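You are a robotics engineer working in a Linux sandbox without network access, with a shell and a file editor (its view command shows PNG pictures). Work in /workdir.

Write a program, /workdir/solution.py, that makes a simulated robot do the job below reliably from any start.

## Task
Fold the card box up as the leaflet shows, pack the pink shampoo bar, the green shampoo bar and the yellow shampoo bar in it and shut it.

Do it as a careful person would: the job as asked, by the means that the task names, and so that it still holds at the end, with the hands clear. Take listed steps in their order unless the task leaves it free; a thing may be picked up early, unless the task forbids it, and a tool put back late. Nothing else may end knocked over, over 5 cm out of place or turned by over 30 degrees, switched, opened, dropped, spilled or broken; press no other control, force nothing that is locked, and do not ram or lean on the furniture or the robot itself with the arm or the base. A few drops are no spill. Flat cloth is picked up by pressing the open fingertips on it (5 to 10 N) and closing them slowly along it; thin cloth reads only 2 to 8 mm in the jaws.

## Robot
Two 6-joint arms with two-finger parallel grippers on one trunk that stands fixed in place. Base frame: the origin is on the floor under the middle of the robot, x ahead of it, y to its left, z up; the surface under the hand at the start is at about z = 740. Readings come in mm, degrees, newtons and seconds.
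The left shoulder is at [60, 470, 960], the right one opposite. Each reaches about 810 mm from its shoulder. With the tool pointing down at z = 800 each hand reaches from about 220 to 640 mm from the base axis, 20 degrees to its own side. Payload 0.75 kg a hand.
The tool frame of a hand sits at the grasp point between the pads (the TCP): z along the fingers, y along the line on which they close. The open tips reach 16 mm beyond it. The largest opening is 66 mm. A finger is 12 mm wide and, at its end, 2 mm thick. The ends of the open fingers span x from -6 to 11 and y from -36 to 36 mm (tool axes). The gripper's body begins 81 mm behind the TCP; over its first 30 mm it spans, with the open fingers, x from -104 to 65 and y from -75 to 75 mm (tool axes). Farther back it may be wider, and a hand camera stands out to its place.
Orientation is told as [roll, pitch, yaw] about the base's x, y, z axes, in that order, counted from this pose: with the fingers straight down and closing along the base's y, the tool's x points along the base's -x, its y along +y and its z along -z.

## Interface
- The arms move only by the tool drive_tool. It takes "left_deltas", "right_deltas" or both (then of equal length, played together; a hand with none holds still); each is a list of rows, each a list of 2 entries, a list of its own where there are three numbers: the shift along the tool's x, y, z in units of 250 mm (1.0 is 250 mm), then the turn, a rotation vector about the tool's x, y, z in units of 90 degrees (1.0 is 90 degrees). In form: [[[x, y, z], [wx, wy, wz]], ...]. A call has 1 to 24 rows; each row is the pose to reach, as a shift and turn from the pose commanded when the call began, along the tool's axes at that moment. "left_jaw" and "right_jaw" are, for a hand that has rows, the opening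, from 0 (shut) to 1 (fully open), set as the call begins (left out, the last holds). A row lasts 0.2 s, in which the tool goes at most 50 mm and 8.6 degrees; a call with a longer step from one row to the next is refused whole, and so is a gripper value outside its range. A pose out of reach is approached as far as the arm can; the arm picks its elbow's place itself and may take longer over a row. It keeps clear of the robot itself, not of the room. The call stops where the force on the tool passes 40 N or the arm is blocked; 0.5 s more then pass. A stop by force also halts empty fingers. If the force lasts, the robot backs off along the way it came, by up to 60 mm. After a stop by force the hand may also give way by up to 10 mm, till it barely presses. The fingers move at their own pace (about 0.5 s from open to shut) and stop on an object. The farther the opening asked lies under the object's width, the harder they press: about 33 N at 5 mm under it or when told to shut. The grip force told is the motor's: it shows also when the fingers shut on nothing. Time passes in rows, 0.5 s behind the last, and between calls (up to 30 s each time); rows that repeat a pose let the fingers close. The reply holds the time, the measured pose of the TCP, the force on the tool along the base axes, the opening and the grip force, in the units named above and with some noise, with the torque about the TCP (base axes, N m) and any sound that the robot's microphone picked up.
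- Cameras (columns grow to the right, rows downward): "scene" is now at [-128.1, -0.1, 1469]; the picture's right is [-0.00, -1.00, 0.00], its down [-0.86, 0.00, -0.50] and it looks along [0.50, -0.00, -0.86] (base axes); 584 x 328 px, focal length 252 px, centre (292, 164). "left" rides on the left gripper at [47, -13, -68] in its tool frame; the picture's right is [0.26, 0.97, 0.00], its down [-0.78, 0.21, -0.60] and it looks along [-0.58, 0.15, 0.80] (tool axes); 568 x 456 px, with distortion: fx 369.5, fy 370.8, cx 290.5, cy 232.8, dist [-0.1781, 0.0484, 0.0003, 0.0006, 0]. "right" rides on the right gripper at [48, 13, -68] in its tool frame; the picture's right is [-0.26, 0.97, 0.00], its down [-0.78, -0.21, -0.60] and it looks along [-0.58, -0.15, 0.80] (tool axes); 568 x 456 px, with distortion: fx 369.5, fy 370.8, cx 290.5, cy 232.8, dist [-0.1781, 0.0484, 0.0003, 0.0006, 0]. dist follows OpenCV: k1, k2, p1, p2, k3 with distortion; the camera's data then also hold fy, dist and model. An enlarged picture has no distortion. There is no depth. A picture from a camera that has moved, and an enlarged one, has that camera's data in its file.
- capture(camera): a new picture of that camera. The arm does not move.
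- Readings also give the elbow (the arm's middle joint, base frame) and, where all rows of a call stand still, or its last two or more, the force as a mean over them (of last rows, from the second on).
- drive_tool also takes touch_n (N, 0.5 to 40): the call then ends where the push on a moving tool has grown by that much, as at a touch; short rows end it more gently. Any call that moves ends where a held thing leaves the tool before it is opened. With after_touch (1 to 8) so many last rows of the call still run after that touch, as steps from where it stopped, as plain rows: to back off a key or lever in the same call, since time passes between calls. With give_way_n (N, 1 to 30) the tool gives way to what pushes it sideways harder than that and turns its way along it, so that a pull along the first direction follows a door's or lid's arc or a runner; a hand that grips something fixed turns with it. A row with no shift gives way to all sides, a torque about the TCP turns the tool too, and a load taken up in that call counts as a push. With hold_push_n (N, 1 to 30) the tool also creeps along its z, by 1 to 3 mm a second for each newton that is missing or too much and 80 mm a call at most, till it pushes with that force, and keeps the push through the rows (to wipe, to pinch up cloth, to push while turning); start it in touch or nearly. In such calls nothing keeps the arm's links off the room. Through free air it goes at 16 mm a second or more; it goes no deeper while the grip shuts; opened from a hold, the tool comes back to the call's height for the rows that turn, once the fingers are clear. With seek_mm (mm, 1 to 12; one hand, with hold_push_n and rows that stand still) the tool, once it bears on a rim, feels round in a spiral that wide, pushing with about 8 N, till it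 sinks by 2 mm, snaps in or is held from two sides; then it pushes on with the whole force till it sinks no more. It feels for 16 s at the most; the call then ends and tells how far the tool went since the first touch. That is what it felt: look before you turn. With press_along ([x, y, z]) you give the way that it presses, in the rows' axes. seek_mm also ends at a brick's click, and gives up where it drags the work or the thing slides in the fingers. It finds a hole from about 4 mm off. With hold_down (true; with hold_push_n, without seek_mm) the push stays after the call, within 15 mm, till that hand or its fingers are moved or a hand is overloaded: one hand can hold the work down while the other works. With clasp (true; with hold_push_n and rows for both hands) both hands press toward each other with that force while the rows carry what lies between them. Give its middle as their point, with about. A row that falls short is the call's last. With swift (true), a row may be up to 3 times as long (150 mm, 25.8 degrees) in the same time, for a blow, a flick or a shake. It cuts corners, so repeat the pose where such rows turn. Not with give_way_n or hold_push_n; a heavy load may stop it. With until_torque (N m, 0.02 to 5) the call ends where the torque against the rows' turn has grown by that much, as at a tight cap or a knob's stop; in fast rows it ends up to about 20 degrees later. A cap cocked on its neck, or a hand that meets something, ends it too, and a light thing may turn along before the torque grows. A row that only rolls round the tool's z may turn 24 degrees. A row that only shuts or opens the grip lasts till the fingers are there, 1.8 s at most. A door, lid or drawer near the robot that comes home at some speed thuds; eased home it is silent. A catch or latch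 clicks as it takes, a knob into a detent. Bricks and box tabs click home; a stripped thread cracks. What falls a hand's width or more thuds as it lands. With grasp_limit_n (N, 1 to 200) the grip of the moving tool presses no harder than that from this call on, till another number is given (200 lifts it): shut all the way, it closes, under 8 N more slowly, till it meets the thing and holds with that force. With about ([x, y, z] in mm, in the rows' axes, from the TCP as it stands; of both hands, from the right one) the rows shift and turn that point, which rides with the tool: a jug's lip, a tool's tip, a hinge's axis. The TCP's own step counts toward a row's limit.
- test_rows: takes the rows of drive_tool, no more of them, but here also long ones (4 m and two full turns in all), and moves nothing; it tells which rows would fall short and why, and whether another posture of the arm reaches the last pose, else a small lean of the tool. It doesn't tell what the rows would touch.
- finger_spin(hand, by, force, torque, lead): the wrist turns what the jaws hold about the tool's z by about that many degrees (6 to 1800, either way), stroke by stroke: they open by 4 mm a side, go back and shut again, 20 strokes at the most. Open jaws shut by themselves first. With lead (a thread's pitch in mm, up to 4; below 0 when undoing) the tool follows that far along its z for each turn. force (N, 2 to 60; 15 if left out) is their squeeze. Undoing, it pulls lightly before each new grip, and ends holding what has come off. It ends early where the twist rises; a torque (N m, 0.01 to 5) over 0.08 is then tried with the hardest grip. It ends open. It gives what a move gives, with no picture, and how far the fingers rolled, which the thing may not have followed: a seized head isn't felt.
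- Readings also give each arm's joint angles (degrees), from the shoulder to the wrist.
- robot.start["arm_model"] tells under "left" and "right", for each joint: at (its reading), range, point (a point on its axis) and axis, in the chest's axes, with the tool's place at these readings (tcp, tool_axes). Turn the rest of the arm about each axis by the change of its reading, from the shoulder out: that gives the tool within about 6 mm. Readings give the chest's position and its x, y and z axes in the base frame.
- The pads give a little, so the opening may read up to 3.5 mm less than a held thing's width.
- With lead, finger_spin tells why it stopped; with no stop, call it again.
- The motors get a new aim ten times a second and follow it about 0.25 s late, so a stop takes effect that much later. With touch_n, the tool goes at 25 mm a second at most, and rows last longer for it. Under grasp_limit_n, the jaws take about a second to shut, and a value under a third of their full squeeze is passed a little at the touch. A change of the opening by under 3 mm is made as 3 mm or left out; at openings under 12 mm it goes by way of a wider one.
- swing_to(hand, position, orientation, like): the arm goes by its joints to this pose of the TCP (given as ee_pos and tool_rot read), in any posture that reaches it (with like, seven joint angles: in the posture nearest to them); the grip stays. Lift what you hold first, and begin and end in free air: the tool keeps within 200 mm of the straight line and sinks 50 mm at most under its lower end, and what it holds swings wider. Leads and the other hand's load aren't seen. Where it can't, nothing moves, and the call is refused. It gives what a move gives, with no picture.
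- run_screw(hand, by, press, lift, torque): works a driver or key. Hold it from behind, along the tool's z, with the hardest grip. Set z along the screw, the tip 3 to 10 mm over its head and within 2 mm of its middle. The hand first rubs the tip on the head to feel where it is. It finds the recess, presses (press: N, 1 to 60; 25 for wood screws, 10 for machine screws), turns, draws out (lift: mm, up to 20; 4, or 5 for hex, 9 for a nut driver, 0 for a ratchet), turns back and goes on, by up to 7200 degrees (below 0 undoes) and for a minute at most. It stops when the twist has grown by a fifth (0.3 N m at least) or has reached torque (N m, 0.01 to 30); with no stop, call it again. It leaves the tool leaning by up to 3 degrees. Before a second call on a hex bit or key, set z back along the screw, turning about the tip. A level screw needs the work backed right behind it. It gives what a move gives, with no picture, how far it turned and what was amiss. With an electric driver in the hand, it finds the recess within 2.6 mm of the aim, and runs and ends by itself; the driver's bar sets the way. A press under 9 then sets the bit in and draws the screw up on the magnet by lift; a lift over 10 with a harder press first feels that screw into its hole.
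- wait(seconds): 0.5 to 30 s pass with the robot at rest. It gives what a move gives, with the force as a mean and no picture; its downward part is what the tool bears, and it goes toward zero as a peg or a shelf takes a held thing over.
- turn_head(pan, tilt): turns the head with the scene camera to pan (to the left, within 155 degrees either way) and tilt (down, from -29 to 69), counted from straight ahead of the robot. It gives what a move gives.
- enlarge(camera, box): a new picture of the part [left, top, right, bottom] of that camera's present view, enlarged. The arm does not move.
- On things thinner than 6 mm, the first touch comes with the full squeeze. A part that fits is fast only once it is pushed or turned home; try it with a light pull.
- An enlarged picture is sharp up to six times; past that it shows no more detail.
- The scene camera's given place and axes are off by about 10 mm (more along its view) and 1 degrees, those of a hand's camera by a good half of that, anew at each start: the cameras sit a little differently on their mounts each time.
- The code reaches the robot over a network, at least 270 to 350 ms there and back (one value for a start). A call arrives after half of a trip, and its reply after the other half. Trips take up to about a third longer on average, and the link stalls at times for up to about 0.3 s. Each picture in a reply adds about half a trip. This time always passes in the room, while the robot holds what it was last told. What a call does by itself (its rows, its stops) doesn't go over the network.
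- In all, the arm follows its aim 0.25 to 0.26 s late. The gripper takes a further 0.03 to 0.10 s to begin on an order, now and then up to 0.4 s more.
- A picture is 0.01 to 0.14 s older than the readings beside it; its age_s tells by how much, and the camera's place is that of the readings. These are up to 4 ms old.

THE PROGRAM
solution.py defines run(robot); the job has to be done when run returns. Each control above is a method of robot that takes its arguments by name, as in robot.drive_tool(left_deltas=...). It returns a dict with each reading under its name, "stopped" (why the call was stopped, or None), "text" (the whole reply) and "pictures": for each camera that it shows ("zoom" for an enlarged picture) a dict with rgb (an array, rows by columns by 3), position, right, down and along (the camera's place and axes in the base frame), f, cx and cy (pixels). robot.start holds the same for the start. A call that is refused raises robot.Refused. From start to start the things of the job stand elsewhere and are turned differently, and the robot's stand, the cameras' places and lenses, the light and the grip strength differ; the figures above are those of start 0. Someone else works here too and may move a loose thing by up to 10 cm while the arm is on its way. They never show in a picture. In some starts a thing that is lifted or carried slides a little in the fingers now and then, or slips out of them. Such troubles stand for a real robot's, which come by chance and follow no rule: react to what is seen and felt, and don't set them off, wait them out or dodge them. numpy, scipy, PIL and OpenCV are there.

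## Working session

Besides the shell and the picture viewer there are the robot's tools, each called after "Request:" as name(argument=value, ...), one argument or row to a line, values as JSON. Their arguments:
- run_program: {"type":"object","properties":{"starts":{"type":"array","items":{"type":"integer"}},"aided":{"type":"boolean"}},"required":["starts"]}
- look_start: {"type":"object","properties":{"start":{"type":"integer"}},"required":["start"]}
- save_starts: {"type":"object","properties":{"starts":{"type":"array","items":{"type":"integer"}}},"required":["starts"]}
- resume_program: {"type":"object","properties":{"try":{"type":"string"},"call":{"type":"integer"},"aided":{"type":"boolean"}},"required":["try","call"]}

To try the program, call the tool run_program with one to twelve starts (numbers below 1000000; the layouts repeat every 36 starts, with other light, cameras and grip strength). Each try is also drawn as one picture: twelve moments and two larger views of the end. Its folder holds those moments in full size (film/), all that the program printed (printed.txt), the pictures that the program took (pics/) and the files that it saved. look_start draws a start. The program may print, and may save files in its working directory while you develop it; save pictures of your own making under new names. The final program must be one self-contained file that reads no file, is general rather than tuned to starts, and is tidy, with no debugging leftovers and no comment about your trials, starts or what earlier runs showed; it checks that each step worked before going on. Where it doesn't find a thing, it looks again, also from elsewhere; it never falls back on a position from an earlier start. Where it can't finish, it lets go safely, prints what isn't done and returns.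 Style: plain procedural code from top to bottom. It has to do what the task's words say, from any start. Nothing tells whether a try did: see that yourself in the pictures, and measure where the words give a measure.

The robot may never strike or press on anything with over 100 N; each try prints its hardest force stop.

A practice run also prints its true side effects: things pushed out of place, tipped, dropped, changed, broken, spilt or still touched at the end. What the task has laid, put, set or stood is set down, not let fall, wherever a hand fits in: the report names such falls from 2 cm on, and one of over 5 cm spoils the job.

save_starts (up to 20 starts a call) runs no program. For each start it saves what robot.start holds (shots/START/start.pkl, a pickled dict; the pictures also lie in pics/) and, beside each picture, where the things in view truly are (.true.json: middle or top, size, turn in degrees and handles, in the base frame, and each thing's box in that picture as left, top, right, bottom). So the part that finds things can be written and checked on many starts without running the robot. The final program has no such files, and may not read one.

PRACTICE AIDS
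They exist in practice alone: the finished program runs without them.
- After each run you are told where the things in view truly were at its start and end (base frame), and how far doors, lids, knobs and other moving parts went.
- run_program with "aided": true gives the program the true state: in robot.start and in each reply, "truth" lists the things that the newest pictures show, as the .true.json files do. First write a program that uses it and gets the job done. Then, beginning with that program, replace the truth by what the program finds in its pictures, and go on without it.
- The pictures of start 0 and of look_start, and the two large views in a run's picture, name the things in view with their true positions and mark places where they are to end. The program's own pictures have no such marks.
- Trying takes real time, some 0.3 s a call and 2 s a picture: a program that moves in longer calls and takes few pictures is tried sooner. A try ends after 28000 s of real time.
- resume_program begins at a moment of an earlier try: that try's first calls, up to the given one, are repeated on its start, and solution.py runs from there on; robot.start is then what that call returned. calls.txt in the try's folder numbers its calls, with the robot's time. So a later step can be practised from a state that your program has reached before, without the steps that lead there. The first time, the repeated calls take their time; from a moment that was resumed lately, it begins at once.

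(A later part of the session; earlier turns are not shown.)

```bash
cd /workdir && export OMP_NUM_THREADS=1 OPENBLAS_NUM_THREADS=1 && cat t22.py; python3 t22.py 085 086 | cut -c1-220; cat mv.py; cat src/dev.py
```

```text
"shut attempts in short"
from vt import *
for r in sorted(sum((glob.glob(f'runs/{a}*/log.pkl') for a in sys.argv[1:]),[])):
    L=pickle.load(open(r,'rb')); out=None
    for e in L:
        if e['kind']=='step':
            if out: print(out)
            out=r[5:-8].replace('start','').ljust(7) if e['k']==11 else None; k=0
        if out and e['kind']=='move':
            p,R=forward(e['hand'],e['read']+e['offset'])[:2]; B=rot(UP*e['est'][1]); now=lambda n:e['now'].get(TN[n],np.nan); who=e['who'].split(':')[0]
            tips=sorted([(p+R@(0,s*e['w']/2,TIP)-e['est'][0])@B for s in(1,-1)],key=lambda t:t[2]); tv=((vec(*e['box']['centre'])-e['est'][0])@B)[1]
            if who=='pin_front': v0=tv; last='pin %.0f,%.0f'%(tips[0][1],tips[0][2])
            if who=='bring_lid_over': k+=1; last2=' L%.0f P%.0f'%(now('lid'),now('flap')); P0=now('flap') if k<3 else P0
            if who=='shut_lid' and k:
                if last: out+='P0 %.0f '%P0+last+last2; last=None
                if e['hand']=='left' and 0<e['w']<30: out+=' |l %.0f,%.0f w%.0f b%.0f L%.0f P%.0f'%(tips[0][1],tips[0][2],e['w'],tv-v0,now('lid'),now('flap'))
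                elif e['hand']=='right' and tips[0][2]<85 and e['push'][2]<0: out+=' |r L%.0f P%.0f'%(now('lid'),now('flap'))
085_10 P0 61 pin -68,49 L60 P58 |l -69,48 w8 b-2 L60 P101 |r L65 P106 |r L74 P112 |r L76 P110 |l -70,48 w9 b-2 L77 P114 |l -71,48 w11 b-2 L76 P118 |l -71,48 w16 b-2 L76 P122 |r L95 P84
085_11 P0 55 pin -69,50 L61 P52 |l -71,49 w7 b-3 L59 P93 |r L64 P99 |r L74 P106 |r L81 P104 |l -71,49 w11 b-3 L81 P109 |l -72,49 w13 b-3 L80 P115 |l -75,49 w19 b-5 L81 P120 |r L94 P86
085_2  
085_2  
085_2  
085_28 
085_28 
085_28 
085_28 
085_3  P0 62 pin -67,50 L66 P62 |l -67,49 w7 b0 L63 P100 |r L65 P106 |r L75 P112 |r L78 P110 |l -68,49 w10 b0 L78 P115 |l -68,49 w13 b0 L76 P120 |l -69,49 w18 b-2 L76 P124 |r L95 P84
085_31 P0 54 pin -70,50 L61 P54 |l -73,47 w7 b0 L59 P83 |r L64 P91 |r L73 P98 |r L83 P94 |l -72,37 w13 b2 L86 P94 |l -74,34 w17 b2 L86 P95 |l -76,32 w22 b4 L86 P94 |l -72,38 w12 b2 L86 P91 |r L95 P85
085_4  P0 61 pin -69,50 L60 P59 |l -69,49 w8 b-2 L60 P98 |r L65 P104 |r L74 P109 |r L77 P109 |l -70,49 w10 b-1 L76 P114 |l -70,49 w13 b-1 L76 P118 |l -70,49 w17 b-2 L75 P123 |r L94 P86
085_5  P0 55 pin -68,49 L114 P55 |l -69,48 w9 b-3 L113 P55 |r L117 P55 |r L119 P55 |r L119 P55 |l -69,49 w12 b-3 L119 P55 |l -68,49 w16 b-3 L119 P55 |l -68,49 w21 b-3 L120 P55 |r L120 P55
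085_5  P0 88 pin -69,48 L106 P115 |l -66,48 w8 b1 L106 P115 |l -66,49 w12 b1 L115 P108 |l -67,49 w17 b1 L115 P108 |l -67,49 w21 b1 L115 P108 |r L128 P88
085_6  
085_6  
085_6  
085_6  
085_8  P0 65 pin -68,50 L60 P64 |l -68,49 w8 b-2 L61 P100 |r L66 P105 |r L74 P111 |r L76 P111 |l -68,49 w10 b-1 L76 P116 |l -69,49 w14 b-1 L75 P120 |l -70,49 w17 b-2 L74 P124 |r L95 P85
085_9  P0 54 pin -69,48 L61 P52 |l -71,46 w4 b-1 L58 P78 |r L63 P91 |r L63 P88 |r L80 P96 |l -70,46 w11 b0 L81 P98 |l -74,40 w16 b1 L85 P91 |l -73,39 w21 b5 L85 P91 |r L95 P84
086_13 P0 55 pin -70,51 L61 P52 |l -70,50 w7 b-1 L58 P92 |r L62 P95 |r L70 P106 |r L78 P107 |l -71,50 w10 b-1 L78 P112 |l -72,50 w14 b-1 L77 P118 |l -72,50 w17 b-1 L76 P122 |r L95 P85
086_14 P0 53 pin -70,48 L62 P48 |l -78,43 w9 b-0 L59 P77 |r L65 P87 |r L73 P93 |r L72 P94 |l -77,40 w13 b2 L72 P95 |l -80,38 w16 b2 L72 P95 |l -82,34 w21 b1 L72 P96 |r L88 P5
086_14 P0 37 pin -70,49 L70 P33 |l -81,27 w9 b7 L73 P52 |r L75 P46 |r L83 P9 |r L88 P-20 |l -74,26 w13 b26 L88 P-24 |l -73,26 w17 b27 L88 P-25 |l -74,26 w22 b27 L88 P-27 |r L92 P-22
086_14 
086_14 P0 -2 pin -69,48 L72 P-2 |l -67,48 w8 b0 L72 P-28 |r L74 P-42 |r L76 P-59 |r L84 P-74 |l -68,48 w11 b0 L84 P-71 |l -68,48 w14 b0 L82 P-66 |l -69,48 w18 b0 L82 P-62 |r L93 P-35
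086_16 P0 53 pin -66,48 L58 P52 |l -72,45 w4 b-6 L52 P82
086_16 P0 56 pin -69,48 L59 P54 |l -73,47 w5 b-4 L53 P80 |r L61 P101 |r L69 P109 |r L76 P111 |l -72,48 w11 b-4 L76 P116 |l -73,48 w14 b-4 L74 P120 |l -73,48 w18 b-4 L73 P124 |r L95 P85
086_17 P0 59 pin -68,50 L61 P56 |l -70,49 w7 b-3 L61 P99 |r L61 P97 |r L75 P110 |r L77 P109 |l -71,49 w10 b-2 L77 P114 |l -71,49 w13 b-3 L76 P118 |l -74,49 w18 b-5 L77 P123 |r L94 P86
086_18 P0 53 pin -69,49 L61 P49 |l -75,46 w3 b-2 L57 P69
086_18 P0 57 pin -68,49 L60 P55 |l -70,48 w7 b-2 L58 P93 |r L64 P101 |r L74 P106 |r L83 P104 |l -70,49 w10 b-2 L83 P107 |l -70,48 w14 b-2 L82 P116 |l -71,49 w17 b-2 L82 P120 |r L94 P85
086_20 P0 56 pin -69,50 L61 P54 |l -70,49 w8 b-2 L59 P94 |r L62 P95 |r L71 P106 |r L73 P107 |l -70,49 w12 b-2 L73 P112 |l -70,49 w15 b-2 L73 P117 |l -71,49 w20 b-2 L72 P124 |r L73 P95
086_20 P0 69 pin -69,49 L65 P69 |l -68,49 w7 b1 L61 P97 |r L62 P95 |r L73 P107 |r L73 P108 |l -69,49 w12 b0 L73 P113 |l -70,49 w15 b0 L72 P118 |l -70,49 w19 b-1 L72 P124 |r L73 P95
086_20 P0 71 pin -69,49 L63 P71 |l -68,48 w8 b0 L61 P97 |r L67 P103 |r L75 P107 |r L78 P109 |l -68,49 w11 b0 L78 P113 |l -69,49 w13 b0 L77 P118 |l -71,49 w18 b-1 L77 P123 |r L95 P85
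086_21 P0 56 pin -67,48 L60 P55 |l -69,47 w8 b-4 L59 P100 |r L66 P107 |r L74 P111 |r L76 P110 |l -70,47 w10 b-4 L76 P115 |l -70,47 w13 b-4 L75 P120 |l -71,47 w17 b-5 L74 P124 |r L95 P85
086_24 P0 52 pin -68,49 L60 P50 |l -72,47 w2 b-2 L55 P75 |r L62 P96 |r L70 P104 |r L82 P101 |l -71,47 w10 b-2 L82 P108 |l -72,48 w14 b-2 L81 P116 |l -72,48 w17 b-2 L80 P120 |r L94 P85
086_26 P0 54 pin -68,49 L60 P49 |l -73,48 w3 b-4 L54 P76
086_26 P0 56 pin -68,49 L61 P54 |l -71,48 w7 b-3 L58 P93 |r L72 P107 |r L83 P102 |l -71,48 w11 b-3 L83 P110 |l -72,48 w13 b-3 L82 P116 |l -72,48 w17 b-3 L82 P120 |r L95 P84
086_35 P0 55 pin -68,49 L61 P55 |l -70,48 w8 b-3 L60 P95 |r L64 P101 |r L73 P106 |r L80 P106 |l -70,48 w12 b-2 L83 P111 |l -71,48 w15 b-2 L82 P115 |l -72,48 w19 b-2 L82 P120 |r L95 P85
"mv.py RUN n0 n1 [names]: moves with tip place in the true box frame"
from vt import *
SN={'front':'F','top':'T','inner':'I','back':'B','lid':'L','flap':'P'}
for s in (1,-1): SN.update({(k,s):v+'+-'[s<0] for k,v in (('side','s'),('wing','w'),('front ear','f'),('back ear','b'))})
L=pickle.load(open(sorted(glob.glob(f'runs/{sys.argv[1]}*'),key=len)[0]+'/log.pkl','rb')); a,b=map(int,sys.argv[2:4]); want=sys.argv[4:]
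for e in L:
    if e['kind']=='move' and a<=e['n']<=b:
        p,R=forward(e['hand'],e['read']+e['offset'])[:2]; B=rot(UP*e['est'][1]); tip=(p+TIP*R[:,2]-e['est'][0])@B; err=(p-e['aim'][0])@B
        s='%d %s %-16s tip %4.0f %4.0f %5.1f err %3.0f %3.0f %4.1f w %4.1f f %2.0f'%(e['n'],e['hand'][0],e['who'].split(':')[0][:11]+':'+e['who'].split(':')[-1],*tip,*err,e['w'],e['f'])
        for n in NAMES[1:]:
            if SN[n] in want: s+=' %s %.0f'%(SN[n],e['now'].get(TN[n],np.nan))
        if 'box' in want and e['box']: s+=' box %.0f %.0f %.0f'%(*((vec(*e['box']['centre'])-e['est'][0])@B)[:2],wrap(e['box']['yaw']-e['est'][1]))+' t%d'%e['box']['tilt']
        if 'bar' in want and e['bars']:
            t=min(e['bars'],key=lambda t:np.linalg.norm(t['centre']-p)); s+=' bar-tip %s tilt %s'%((((t['centre']-p-TIP*R[:,2])@B).round()),t.get('tilt'))
        print(s)


# ================= development only
import pickle, copy, base64, zlib, traceback
np.set_printoptions(precision=1,suppress=True,linewidth=200)
D=SimpleNamespace(n=0,log=[],T={},fresh={},bars=[],out=[],cheat=False,resume=None,last=99,tries=3)
TN={'front':'front wall','top':'wall top','inner':'inner wall','back':'back wall','lid':'lid','flap':'lid flap'}
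SN={'front':'F','top':'T','inner':'I','back':'B','lid':'L','flap':'P'}
for _s,_n in ((1,'right'),(-1,'left')):
    TN.update({('side',_s):_n+' side',('wing',_s):_n+' lid wing',('front ear',_s):_n+' front ear',('back ear',_s):_n+' back ear'})
    SN.update({(k,_s):v+'+-'[_s<0] for k,v in (('side','s'),('wing','w'),('front ear','f'),('back ear','b'))})
def dp(*a): D.out.append('%3d %4.0fs '%(D.n,rig.reading.get('t',0))+' '.join(('%.1f'%x if isinstance(x,float) else str(x)) for x in a))
def _truth(r):
    if r.get('truth'):
        D.fresh={t['name'].replace('card box ',''):t for t in r['truth']}; D.T.update(D.fresh)
        D.bars=[t for t in r['truth'] if t['name']=='shampoo bar']
def _state(): return copy.deepcopy(dict(box=vars(box),arms={h:vars(a) for h,a in arms.items()},scene_pose=rig.scene_pose,job=vars(job),rig={k:v for k,v in vars(rig).items() if k not in('robot','reading','scene')},
    scene=rig.scene and {k:(v.shape if k=='rgb' else v) for k,v in rig.scene.items()}))
def _reading(): return {k:v for k,v in rig.reading.items() if k not in('pictures','text','truth','arm_model')}
_call=call
def call(control,**a):
    D.n+=1
    try: r=_call(control,**a)
    except Trouble as e:
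        D.n-=1; dp('REFUSED',str(e)[:150]); raise
    _truth(r)
    if r.get('stopped'): dp('   STOP',r['stopped'][:110])
    for l in r['text'].splitlines():
        if 'heard' in l: dp('   SOUND',l[:80])
    if control in('capture','enlarge'):
        D.log.append(dict(kind='pic',n=D.n,cam=a['camera'] if control=='capture' else 'zoom',state=_state(),T=copy.deepcopy(D.T),fresh=list(D.fresh),bars=D.bars,reading=_reading()))
    return r
_drive=drive
def drive(hand,path,**k):
    _drive(hand,path,**k); a=arms[hand]
    fr=traceback.extract_stack(limit=6)[:-1]; who=next((f'{f.name}:{f.lineno}' for f in fr[::-1] if f.name not in('go','drive','grip','rise','press','travel','park')),'')
    D.log.append(dict(kind='move',n=D.n,who=who,hand=hand,sent=a.sent,aim=a.aim,q=a.q,way=a.way,read=read_joints(hand),offset=a.offset,push=path[-1][2] if len(path[-1])>2 else k.get('push',NO_PUSH),w=width(hand),f=rig.reading[hand+'_finger_force'],F=rig.reading[hand+'_contact_force'],t=rig.reading['t'],now={n:t.get('now') for n,t in D.fresh.items() if 'now' in t},box=D.T.get('card box'),bars=D.bars,est=(box.p,box.yaw),jaw=k.get('jaw')))
def tnow(n): return D.fresh.get(TN[n],{}).get('now',np.nan)
_observe=observe
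def observe(picture,*a):
    D.log[-1]['observe']=copy.deepcopy(a); doubted=[n for o in box.unsure for n in o]
    ok=_observe(picture,*a); b=D.T.get('card box'); left=[n for o in box.unsure for n in o]
    s='OBS %s %s'%(picture.get('hand','head'),'ok' if ok else 'FAIL')
    if b:
        e=(box.p-b['centre'])@rot(UP*box.yaw); s+=' %.0f %.0f %.1f at %d,%d,%d'%(e[0],e[1],wrap(box.yaw-b['yaw']),*b['centre'][:2],b['yaw']%360)
        for n in NAMES[1:]:
            t=tnow(n)
            if n in doubted or abs(t-box.angle[n])>4: s+=' %s %.0f/%.0f'%(SN[n],box.angle[n],t)+'?'*(n in left)
        if D.cheat:
            for n in NAMES[1:]:
                if abs(tnow(n)-box.angle[n])>6 and n not in left: box.angle[n]=tnow(n); s+=' CHEAT'+SN[n]
            if ok and np.hypot(*e[:2])>12: box.p,box.yaw=vec(*b['centre'][:2],TABLE),b['yaw']; ok=True; s+=' CHEAT'
    else: s+=' at %d,%d,%d'%(*box.p[:2],box.yaw%360)+''.join(' %s %.0f'%(SN[n],box.angle[n])+'?'*(n in left) for n in doubted)
    dp(s); return ok
_find_bar=find_bar
def find_bar(picture,camera,colour,foot=None):
    D.log[-1].setdefault('find',[]).append((camera,colour,foot)); b=_find_bar(picture,camera,colour,foot)
    s='BAR %s %s'%(picture.get('hand','head'),colour)
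    if b:
        s+=' at %d,%d,%d e%.1f'%(*b.p,b.error)
        if D.bars: t=min(D.bars,key=lambda t:np.linalg.norm(b.p-t['centre'])); s+=' off %s %.0f tilt %s'%((b.p+11*UP-t['centre']).round(),(b.yaw-t['yaw']+45)%90-45,t.get('tilt'))
    dp(s); return b
def _mark(name):
    f=globals()[name]
    def g(*a,**k):
        dp('>',name,*[x for x in a if isinstance(x,(int,float,str)) or isinstance(x,tuple) and isinstance(x[0],str)]+[x for x in a if isinstance(x,np.ndarray) and x.shape==(3,)]); return f(*a,**k)
    globals()[name]=g
for _n in 'drag carry turn_ear stand_front_wall roll_over pin_front take_bar place_bar let_go'.split(): _mark(_n)
def _wrap(k,what,step):
    def g():
        D.log.append(dict(kind='step',k=k,n=D.n,state=_state(),reading=_reading(),T=copy.deepcopy(D.T))); dp('==== STEP',k,what)
        try: step()
        except Trouble as e:
            dp('TROUBLE',e,[f'{f.name}:{f.lineno}' for f in traceback.extract_tb(e.__traceback__)[1:]]); D.tries-=1
            if D.tries<=0: raise SystemExit
            raise
    return what,g
_run=run; _S=list(STEPS)
def run(robot):
    _truth(robot.start); first=0
    if D.resume:
        e=pickle.loads(zlib.decompress(base64.b64decode(D.resume))); st=e['state']; first,D.n=e['k'],e['n']
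        vars(box).update(st['box']); vars(job).update(st['job']); vars(rig).update(st['rig'])
        rig.scene={k:(np.zeros(v,np.uint8) if k=='rgb' else v) for k,v in st['scene'].items()}
        for h in HANDS: vars(arms[h]).update(st['arms'][h])
        robot.start.update({k:v for k,v in e['reading'].items() if k not in robot.start}); D.T={**e['T'],**D.T}
    STEPS[:]=[_wrap(k,*s) for k,s in enumerate(STEPS)][first:D.last+1]
    try: _run(robot)
    except SystemExit: print('gave up (dev)')
    except Exception: dp(traceback.format_exc()[-900:]); print('EXCEPTION',traceback.format_exc()[-300:])
    finally:
        D.log.append(dict(kind='step',k=min(D.last,len(_S)-1)+1,n=D.n,state=_state(),reading=_reading(),T=copy.deepcopy(D.T)))
        dp('END',' '.join('%s %.0f'%(SN[n],D.T.get(TN[n],{}).get('now',np.nan)) for n in NAMES[1:]))
        pickle.dump(D.log,open('log.pkl','wb')); open('dbg.txt','w').write('\n'.join(D.out)+'\n')
```

```bash
cd /workdir && export OMP_NUM_THREADS=1 OPENBLAS_NUM_THREADS=1 && awk '/STEP 10/{f=1} f' runs/086_start27/dbg.txt | cut -c1-150 | head -70; python3 mv.py 086_start27 700 835 bar box | cut -c1-170
```

```text
678 1567s ==== STEP 10 pack the bars
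679 1567s BAR head pink at 344,440,748 e0.9 off [1. 3. 0.] 0 tilt 0
680 1567s BAR head green at 340,349,748 e0.4 off [1. 2. 0.] 0 tilt 0
681 1567s BAR head yellow at 337,260,748 e1.3 off [1. 2. 0.] -1 tilt 0
682 1567s BAR head pink at 344,440,748 e0.8 off [2. 3. 0.] 1 tilt 0
683 1567s OBS head ok 0 -2 -0.2 at 332,-60,181 B 29/38 L 11/-1 P 53/58
685 1574s BAR left pink at 343,438,748 e0.3 off [1. 1. 0.] -1 tilt 0
685 1574s > take_bar pink
688 1577s BAR left pink at 344,438,748 e0.3 off [2. 0. 0.] -1 tilt 0
689 1581s > place_bar pink 54 0
695 1590s BAR left pink at 290,-59,776 e3.3 off [-5.  1. 24.] -2 tilt 33
701 1603s BAR head pink at 286,-57,743 e0.1 off [-4.  3.  3.] -1 tilt 0
702 1603s OBS head FAIL 9 -110 -12.2 at 342,-168,193 B 29/38 L 11/-1 P 53/58
703 1603s OBS head ok -1 -2 0.1 at 342,-168,193 B 29/38 L 11/-1 P 53/58
706 1613s BAR left pink at 288,-58,740 e0.2 off [-2.  1.  0.] 0 tilt 0
706 1613s > take_bar pink
709 1616s BAR left pink at 288,-59,740 e0.1 off [-1.  1.  0.] 0 tilt 0
710 1619s > place_bar pink 54 0
719 1635s BAR head pink at 287,-58,740 e0.7 off [1. 2. 0.] -1 tilt 0
720 1635s OBS head ok -1 -2 0.0 at 342,-168,193 B 29/38 L 11/-1 P 53/58
723 1644s BAR left pink at 285,-58,740 e0.1 off [-2.  2.  0.] -1 tilt 0
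723 1644s > take_bar pink
726 1647s BAR left pink at 285,-59,740 e0.2 off [-1.  1.  0.] -0 tilt 0
727 1650s > place_bar pink 54 0
737 1668s BAR head pink at 285,-61,740 e0.7 off [0. 2. 0.] -0 tilt 0
738 1668s OBS head ok -1 -2 -0.1 at 342,-168,193 B 29/38 L 11/-1 P 53/58
741 1676s BAR left pink at 283,-61,740 e0.2 off [-2.  1.  0.] 0 tilt 0
741 1676s > take_bar pink
744 1679s BAR left pink at 283,-62,740 e0.1 off [-1.  1.  0.] 0 tilt 0
745 1683s > place_bar pink 54 0
755 1699s BAR head pink at 281,-61,740 e0.6 off [1. 2. 0.] -1 tilt 0
756 1699s OBS head ok -1 -2 -0.0 at 342,-168,193 B 29/38 L 11/-1 P 53/58
759 1708s BAR left pink at 279,-61,740 e0.2 off [-1.  2.  0.] -1 tilt 0
759 1708s > take_bar pink
762 1711s BAR left pink at 279,-62,740 e0.2 off [-2.  1.  0.] -0 tilt 0
763 1714s > place_bar pink 54 0
773 1732s BAR head pink at 279,-62,740 e0.7 off [1. 1. 0.] -0 tilt 0
774 1732s OBS head ok -1 -2 0.0 at 342,-168,193 B 29/38 L 11/-1 P 53/58
777 1740s BAR left pink at 277,-62,740 e0.2 off [-2.  1.  0.] -0 tilt 0
777 1740s > take_bar pink
780 1744s BAR left pink at 277,-63,740 e0.1 off [-2.  0.  0.] 0 tilt 0
781 1747s > place_bar pink 54 0
791 1764s BAR head pink at 278,-60,740 e0.7 off [0. 2. 0.] 1 tilt 0
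792 1764s OBS head ok -1 -2 0.0 at 342,-168,193 B 29/38 L 11/-1 P 53/58
795 1772s BAR left pink at 276,-61,740 e0.2 off [-2.  2.  0.] 1 tilt 0
795 1772s > take_bar pink
798 1776s BAR left pink at 276,-62,740 e0.1 off [-2.  1.  0.] 1 tilt 0
799 1779s > place_bar pink 54 0
809 1796s BAR head pink at 277,-63,740 e0.6 off [1. 2. 0.] 1 tilt 0
810 1796s OBS head ok -1 -2 0.0 at 342,-168,193 B 29/38 L 11/-1 P 53/58
813 1805s BAR left pink at 275,-63,740 e0.2 off [-2.  1.  0.] 0 tilt 0
813 1805s > take_bar pink
816 1808s BAR left pink at 275,-64,740 e0.1 off [-2.  0.  0.] 0 tilt 0
817 1812s > place_bar pink 54 0
823 1820s TROUBLE the pink bar is not in its place ['pack_bars:1730', 'pack_bar:1721']
823 1820s > let_go
826 1824s REFUSED swing_to was refused: it found no way there; nothing moved
829 1829s ==== STEP 10 pack the bars
832 1836s BAR head pink at 277,-68,740 e0.9 off [1. 2. 0.] 0 tilt 0
833 1836s OBS head ok -1 -2 0.1 at 342,-168,193 B 29/38 L 11/-1 P 53/58
836 1844s BAR left pink at 276,-72,740 e1.8 off [ 0. -1.  0.] -2 tilt 0
836 1844s > take_bar pink
839 1848s BAR left pink at 275,-71,740 e1.3 off [-0. -1.  0.] 2 tilt 0
840 1850s TROUBLE the left hand does not reach [278. -86. 879.] ['pack_bars:1730', 'pack_bar:1720', 'rise:279', 'go:271', 'drive:1897', 'drive:245', '
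840 1850s > let_go
847 1865s ==== STEP 10 pack the bars
848 1865s BAR head pink at 276,-68,740 e0.8 off [0. 2. 0.] 0 tilt 0
849 1865s OBS head ok -1 -2 0.1 at 343,-170,193 B 29/39 L 11/-1 P 53/58
852 1873s BAR left pink at 274,-69,740 e0.1 off [-1.  2.  0.] -0 tilt 0
852 1873s > take_bar pink
700 l locate_bar:1637  tip   16 -528 276.8 err   1   1  2.8 w 66.0 f  0 box -9 110 12 t0 bar-tip [ -29.  122. -258.] tilt 0
705 l look_from:876    tip   38 -118 112.3 err   7   1  1.3 w 66.0 f  0 box 1 2 -0 t0 bar-tip [ -11.    3. -101.] tilt 0
707 l take_bar:1661    tip   38 -116  79.8 err   9   1  1.8 w 66.0 f  0 box 1 2 -0 t0 bar-tip [-11.   1. -69.] tilt 0
708 l take_bar:1662    tip   36 -116  10.2 err   7   1  2.2 w 66.0 f  0 box 1 2 -0 t0 bar-tip [-9.  0.  1.] tilt 0
710 l take_bar:1666    tip   35 -118   5.8 err   7  -1 -2.2 w 49.5 f 14 box 1 2 -0 t0 bar-tip [-2.  1.  5.] tilt 0
711 l place_bar:1676   tip   35 -116  38.7 err   7   1  0.7 w 49.5 f 14 box 1 2 -0 t0 bar-tip [-1.  2.  5.] tilt 0
712 l place_bar:1681   tip   34 -115  62.9 err   6   2 -0.1 w 49.5 f 13 box 1 2 -0 t0 bar-tip [-2.  2.  5.] tilt 0
713 l pack_bar:1717    tip   37 -114  88.4 err   3   1  0.5 w 49.5 f 13 box 1 2 -0 t0 bar-tip [-1.  2.  5.] tilt 0
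714 l pack_bar:1718    tip   31 -119   8.5 err   3  -2  0.5 w 49.5 f 14 box 1 2 -0 t0 bar-tip [-1.  1.  6.] tilt 0
715 l pack_bar:1719    tip   31 -122   5.2 err   3  -5 -2.8 w 60.3 f  0 box 1 2 -0 t0 bar-tip [-1.  6.  6.] tilt 0
716 l pack_bar:1720    tip   31 -123  94.1 err  -0  -1 -1.2 w 60.3 f  0 box 1 2 -0 t0 bar-tip [ -1.   7. -83.] tilt 0
717 l locate_bar:1637  tip   27 -109 241.4 err  -2  -0  4.5 w 60.3 f  0 box 1 2 -0 t0 bar-tip [   3.   -7. -230.] tilt 0
718 l locate_bar:1637  tip -109 -628 275.3 err   3  -1  1.3 w 66.0 f  0 box 1 2 -0 t0 bar-tip [  -4.  127. -256.] tilt 0
722 l look_from:876    tip   34 -116 110.7 err   5   2  2.7 w 66.0 f  0 box 1 2 -0 t0 bar-tip [  -3.   -0. -100.] tilt 0
724 l take_bar:1661    tip   34 -116  80.1 err   3   2  2.1 w 66.0 f  0 box 1 2 -0 t0 bar-tip [ -4.   0. -69.] tilt 0
725 l take_bar:1662    tip   36 -119   6.9 err   5  -1 -1.1 w 66.0 f  0 box 1 2 -0 t0 bar-tip [-6.  3.  4.] tilt 0
727 l take_bar:1666    tip   36 -119   5.9 err   5  -1 -2.1 w 49.5 f 13 box 1 2 -0 t0 bar-tip [-1.  2.  5.] tilt 0
728 l place_bar:1676   tip   35 -116  38.6 err   3   2  0.6 w 49.5 f 13 box 1 2 -0 t0 bar-tip [-1.  2.  5.] tilt 0
729 l place_bar:1681   tip   34 -116  63.2 err   3   2  0.2 w 49.5 f 14 box 1 2 -0 t0 bar-tip [-1.  3.  5.] tilt 0
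730 l pack_bar:1717    tip   34 -112  89.7 err  -1   4  1.5 w 49.5 f 14 box 1 2 -0 t0 bar-tip [-1.  2.  5.] tilt 0
731 l pack_bar:1718    tip   35 -115   9.1 err   3   3  1.1 w 49.5 f 13 box 1 2 -0 t0 bar-tip [-2.  2.  5.] tilt 0
732 l pack_bar:1719    tip   35 -116   6.7 err   3   2 -1.3 w 60.3 f  0 box 1 2 -0 t0 bar-tip [-2.  3.  4.] tilt 0
733 l pack_bar:1720    tip   37 -113  96.4 err   2   3 -0.3 w 60.3 f  0 box 1 2 -0 t0 bar-tip [ -4.  -1. -85.] tilt 0
734 l locate_bar:1637  tip   35 -103 244.6 err   2   1  5.0 w 60.3 f  0 box 1 2 -0 t0 bar-tip [  -2.  -11. -234.] tilt 0
736 l locate_bar:1637  tip -107 -626 275.9 err   4   1  1.9 w 66.0 f  0 box 1 2 -0 t0 bar-tip [  -5.  126. -257.] tilt 0
740 l look_from:876    tip   36 -113 111.0 err   4   2  3.0 w 66.0 f  0 box 1 2 0 t0 bar-tip [  -3.   -1. -100.] tilt 0
742 l take_bar:1661    tip   38 -113  80.7 err   3   1  2.7 w 66.0 f  0 box 1 2 0 t0 bar-tip [ -5.   0. -70.] tilt 0
743 l take_bar:1662    tip   39 -115   9.5 err   4  -0  1.5 w 66.0 f  0 box 1 2 0 t0 bar-tip [-5.  2.  2.] tilt 0
745 l take_bar:1666    tip   39 -116   7.2 err   4  -1 -0.8 w 49.5 f 14 box 1 2 0 t0 bar-tip [-2.  1.  4.] tilt 0
746 l place_bar:1676   tip   38 -114  37.7 err   3   1 -0.3 w 49.5 f 13 box 1 2 0 t0 bar-tip [-1.  1.  3.] tilt 0
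747 l place_bar:1681   tip   38 -114  61.0 err   3   0 -2.0 w 49.5 f 14 box 1 2 0 t0 bar-tip [-1.  2.  4.] tilt 0
748 l pack_bar:1717    tip   38 -115  83.9 err   0  -0 -2.1 w 49.5 f 13 box 1 2 0 t0 bar-tip [-1.  2.  4.] tilt 0
749 l pack_bar:1718    tip   39 -115   7.7 err   4  -1 -0.3 w 49.5 f 14 box 1 2 0 t0 bar-tip [-1.  1.  3.] tilt 0
750 l pack_bar:1719    tip   38 -116   6.9 err   4  -1 -1.1 w 60.3 f  0 box 1 2 0 t0 bar-tip [-1.  2.  4.] tilt 0
751 l pack_bar:1720    tip   40 -114  99.1 err   2   2  2.3 w 60.3 f  0 box 1 2 0 t0 bar-tip [ -3.  -0. -88.] tilt 0
752 l locate_bar:1637  tip   37 -101 243.8 err   1   2  4.1 w 60.3 f  0 box 1 2 0 t0 bar-tip [   0.  -13. -233.] tilt 0
754 l locate_bar:1637  tip -107 -627 277.2 err   4   0  3.2 w 66.0 f  0 box 1 2 0 t0 bar-tip [  -4.  126. -258.] tilt 0
758 l look_from:876    tip   40 -114 109.1 err   4   2  1.1 w 66.0 f  0 box 1 2 0 t0 bar-tip [ -3.  -0. -98.] tilt 0
760 l take_bar:1661    tip   40 -115  79.7 err   2   1  1.7 w 66.0 f  0 box 1 2 0 t0 bar-tip [ -3.   1. -69.] tilt 0
761 l take_bar:1662    tip   41 -118   4.2 err   3  -1 -3.8 w 66.0 f  0 box 1 2 0 t0 bar-tip [-3.  4.  7.] tilt 0
763 l take_bar:1666    tip   41 -117   4.1 err   3  -1 -3.9 w 49.5 f 14 box 1 2 0 t0 bar-tip [-2.  3.  7.] tilt 0
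764 l place_bar:1676   tip   40 -116  38.1 err   3   0  0.1 w 49.5 f 14 box 1 2 0 t0 bar-tip [-1.  2.  7.] tilt 0
765 l place_bar:1681   tip   40 -116  62.9 err   2   0 -0.1 w 49.5 f 13 box 1 2 0 t0 bar-tip [-1.  2.  6.] tilt 0
766 l pack_bar:1717    tip   40 -116  87.7 err   0   0 -0.2 w 49.5 f 13 box 1 2 0 t0 bar-tip [-1.  3.  6.] tilt 0
767 l pack_bar:1718    tip   41 -115   8.2 err   3   1  0.2 w 49.5 f 13 box 1 2 0 t0 bar-tip [-1.  3.  7.] tilt 1
768 l pack_bar:1719    tip   41 -116   6.2 err   3   0 -1.8 w 60.3 f  0 box 1 2 0 t0 bar-tip [-2.  2.  5.] tilt 0
769 l pack_bar:1720    tip   44 -114  97.6 err   4   2  1.4 w 60.3 f  0 box 1 2 0 t0 bar-tip [ -5.   0. -87.] tilt 0
770 l locate_bar:1637  tip   41 -102 242.7 err   2   1  3.7 w 60.3 f  0 box 1 2 0 t0 bar-tip [  -2.  -11. -232.] tilt 0
772 l locate_bar:1637  tip -109 -628 278.6 err   2  -1  4.6 w 66.0 f  0 box 1 2 0 t0 bar-tip [  -3.  128. -260.] tilt 0
776 l look_from:876    tip   44 -115 110.4 err   7  -0  2.4 w 66.0 f  0 box 1 2 -0 t0 bar-tip [ -5.   2. -99.] tilt 0
778 l take_bar:1661    tip   44 -114  80.5 err   4   1  2.5 w 66.0 f  0 box 1 2 -0 t0 bar-tip [ -6.  -0. -70.] tilt 0
779 l take_bar:1662    tip   45 -114   9.0 err   5   1  1.0 w 66.0 f  0 box 1 2 -0 t0 bar-tip [-6.  0.  2.] tilt 0
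781 l take_bar:1666    tip   45 -116   5.0 err   5  -1 -3.0 w 49.5 f 14 box 1 2 -0 t0 bar-tip [-2.  1.  6.] tilt 0
782 l place_bar:1676   tip   45 -116  38.0 err   5  -1 -0.0 w 49.5 f 14 box 1 2 -0 t0 bar-tip [-2.  1.  6.] tilt 0
783 l place_bar:1681   tip   45 -116  64.0 err   5  -0  1.0 w 49.5 f 14 box 1 2 -0 t0 bar-tip [-1.  1.  6.] tilt 0
784 l pack_bar:1717    tip   47 -117  89.3 err   2  -1  0.2 w 49.5 f 14 box 1 2 -0 t0 bar-tip [-2.  1.  6.] tilt 0
785 l pack_bar:1718    tip   42 -115   6.6 err   1   0 -1.4 w 49.5 f 15 box 1 2 -0 t0 bar-tip [-2. -0.  6.] tilt 0
786 l pack_bar:1719    tip   42 -115   6.3 err   1  -0 -1.7 w 60.3 f  0 box 1 2 -0 t0 bar-tip [-2.  0.  5.] tilt 0
787 l pack_bar:1720    tip   40 -114  98.1 err  -1   1  1.8 w 60.3 f  0 box 1 2 -0 t0 bar-tip [ -1.  -1. -87.] tilt 0
788 l locate_bar:1637  tip   39 -104 246.7 err  -0  -1  7.5 w 60.3 f  0 box 1 2 -0 t0 bar-tip [   1.  -11. -236.] tilt 0
790 l locate_bar:1637  tip -107 -626 277.2 err   5   1  3.2 w 66.0 f  0 box 1 2 -0 t0 bar-tip [  -5.  126. -258.] tilt 0
794 l look_from:876    tip   44 -119 115.5 err   5  -2  7.5 w 66.0 f  0 box 1 2 -0 t0 bar-tip [  -5.    4. -105.] tilt 0
796 l take_bar:1661    tip   44 -118  82.3 err   4  -1  4.3 w 66.0 f  0 box 1 2 -0 t0 bar-tip [ -5.   3. -71.] tilt 0
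797 l take_bar:1662    tip   44 -117  12.8 err   4  -0  4.8 w 66.0 f  0 box 1 2 -0 t0 bar-tip [-5.  2. -2.] tilt 0
799 l take_bar:1666    tip   45 -119   9.2 err   4  -2  1.2 w 49.5 f 14 box 1 2 -0 t0 bar-tip [-2.  2.  2.] tilt 0
800 l place_bar:1676   tip   45 -119  39.2 err   4  -2  1.2 w 49.5 f 14 box 1 2 -0 t0 bar-tip [-2.  2.  2.] tilt 0
801 l place_bar:1681   tip   44 -118  62.4 err   3  -1 -0.6 w 49.5 f 14 box 1 2 -0 t0 bar-tip [-1.  2.  2.] tilt 0
802 l pack_bar:1717    tip   45 -118  86.8 err   1   0 -0.6 w 49.5 f 14 box 1 2 -0 t0 bar-tip [-2.  2.  1.] tilt 0
803 l pack_bar:1718    tip   43 -115  11.2 err   2   2  3.2 w 49.5 f 14 box 1 2 -0 t0 bar-tip [-2.  2.  2.] tilt 0
804 l pack_bar:1719    tip   43 -116   8.2 err   2   1  0.2 w 60.3 f  0 box 1 2 -0 t0 bar-tip [-2.  3.  3.] tilt 0
805 l pack_bar:1720    tip   42 -115 100.6 err  -0   1  2.4 w 60.3 f  0 box 1 2 -0 t0 bar-tip [ -1.   2. -90.] tilt 0
806 l locate_bar:1637  tip   42 -102 249.0 err   2   2  8.2 w 60.3 f  0 box 1 2 -0 t0 bar-tip [  -2.  -11. -238.] tilt 0
808 l locate_bar:1637  tip -111 -625 278.6 err   1   2  4.6 w 66.0 f  0 box 1 2 -0 t0 bar-tip [  -1.  125. -260.] tilt 0
812 l look_from:876    tip   43 -116 109.0 err   3  -1  1.0 w 66.0 f  0 box 1 2 -0 t0 bar-tip [ -2.   3. -98.] tilt 0
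814 l take_bar:1661    tip   43 -115  79.5 err   0  -1  1.5 w 66.0 f  0 box 1 2 -0 t0 bar-tip [ -2.   2. -69.] tilt 0
815 l take_bar:1662    tip   43 -116  11.8 err   1  -1  3.8 w 66.0 f  0 box 1 2 -0 t0 bar-tip [-2.  3. -1.] tilt 0
817 l take_bar:1666    tip   44 -119   7.7 err   2  -4 -0.3 w 49.5 f 14 box 1 2 -0 t0 bar-tip [-0.  6.  3.] tilt 0
818 l place_bar:1676   tip   43 -115  39.7 err   1  -0  1.7 w 49.5 f 14 box 1 2 -0 t0 bar-tip [-0.  6.  3.] tilt 0
819 l place_bar:1681   tip   43 -114  63.3 err   1   1  0.3 w 49.5 f 14 box 1 2 -0 t0 bar-tip [0. 6. 4.] tilt 0
820 l pack_bar:1717    tip   43 -113  88.5 err  -0   1  0.2 w 49.5 f 14 box 1 2 -0 t0 bar-tip [-0.  7.  3.] tilt 0
821 l pack_bar:1718    tip   44 -115  10.4 err   1   0  2.4 w 49.5 f 14 box 1 2 -0 t0 bar-tip [-1.  6.  4.] tilt 1
822 l pack_bar:1719    tip   44 -115   8.7 err   1  -0  0.7 w 60.3 f  0 box 1 2 -0 t0 bar-tip [-0.  7.  2.] tilt 0
823 l pack_bar:1720    tip   43 -115  99.9 err  -1   0  1.2 w 60.3 f  0 box 1 2 -0 t0 bar-tip [  0.   7. -89.] tilt 0
824 l let_go:1824      tip   44 -113 101.8 err   0   1  1.9 w 66.0 f  0 box 1 2 -0 t0 bar-tip [ -0.   6. -91.] tilt 0
825 l let_go:1825      tip   43 -115 137.1 err  -0  -0  2.1 w 66.0 f  0 box 1 2 -0 t0 bar-tip [   0.    7. -126.] tilt 0
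826 l let_go:1826      tip   43 -116 190.0 err  -0  -1  5.1 w 66.0 f  0 box 1 2 -0 t0 bar-tip [  -0.    8. -179.] tilt 0
827 l let_go:1824      tip   45 -113 198.6 err   2   3  8.5 w 66.0 f  0 box 1 2 -0 t0 bar-tip [  -2.    5. -188.] tilt 0
828 l let_go:1824      tip   45 -112 209.2 err   0   0 10.6 w 66.0 f  0 box 1 2 -0 t0 bar-tip [  -2.    4. -198.] tilt 0
831 l locate_bar:1637  tip -114 -622 275.4 err  -3   5  1.4 w 66.0 f  0 box 1 2 -0 t0 bar-tip [   2.  121. -256.] tilt 0
835 l look_from:876    tip   45 -100 135.8 err   3   8 27.7 w 66.0 f  0 box 1 2 -0 t0 bar-tip [  -1.   -8. -125.] tilt 0
```

```bash
cd /workdir && ls runs/086_start27 runs/086_start27/film
```

```text
runs/086_start27:
calls.txt
dbg.txt
film
film.png
log.pkl
pics
printed.txt
solution.py

runs/086_start27/film:
00_0s.png
01_50s.png
02_130s.png
03_209s.png
04_331s.png
05_514s.png
06_791s.png
07_984s.png
08_1212s.png
09_1493s.png
10_1941s.png
11_2360s.png
```

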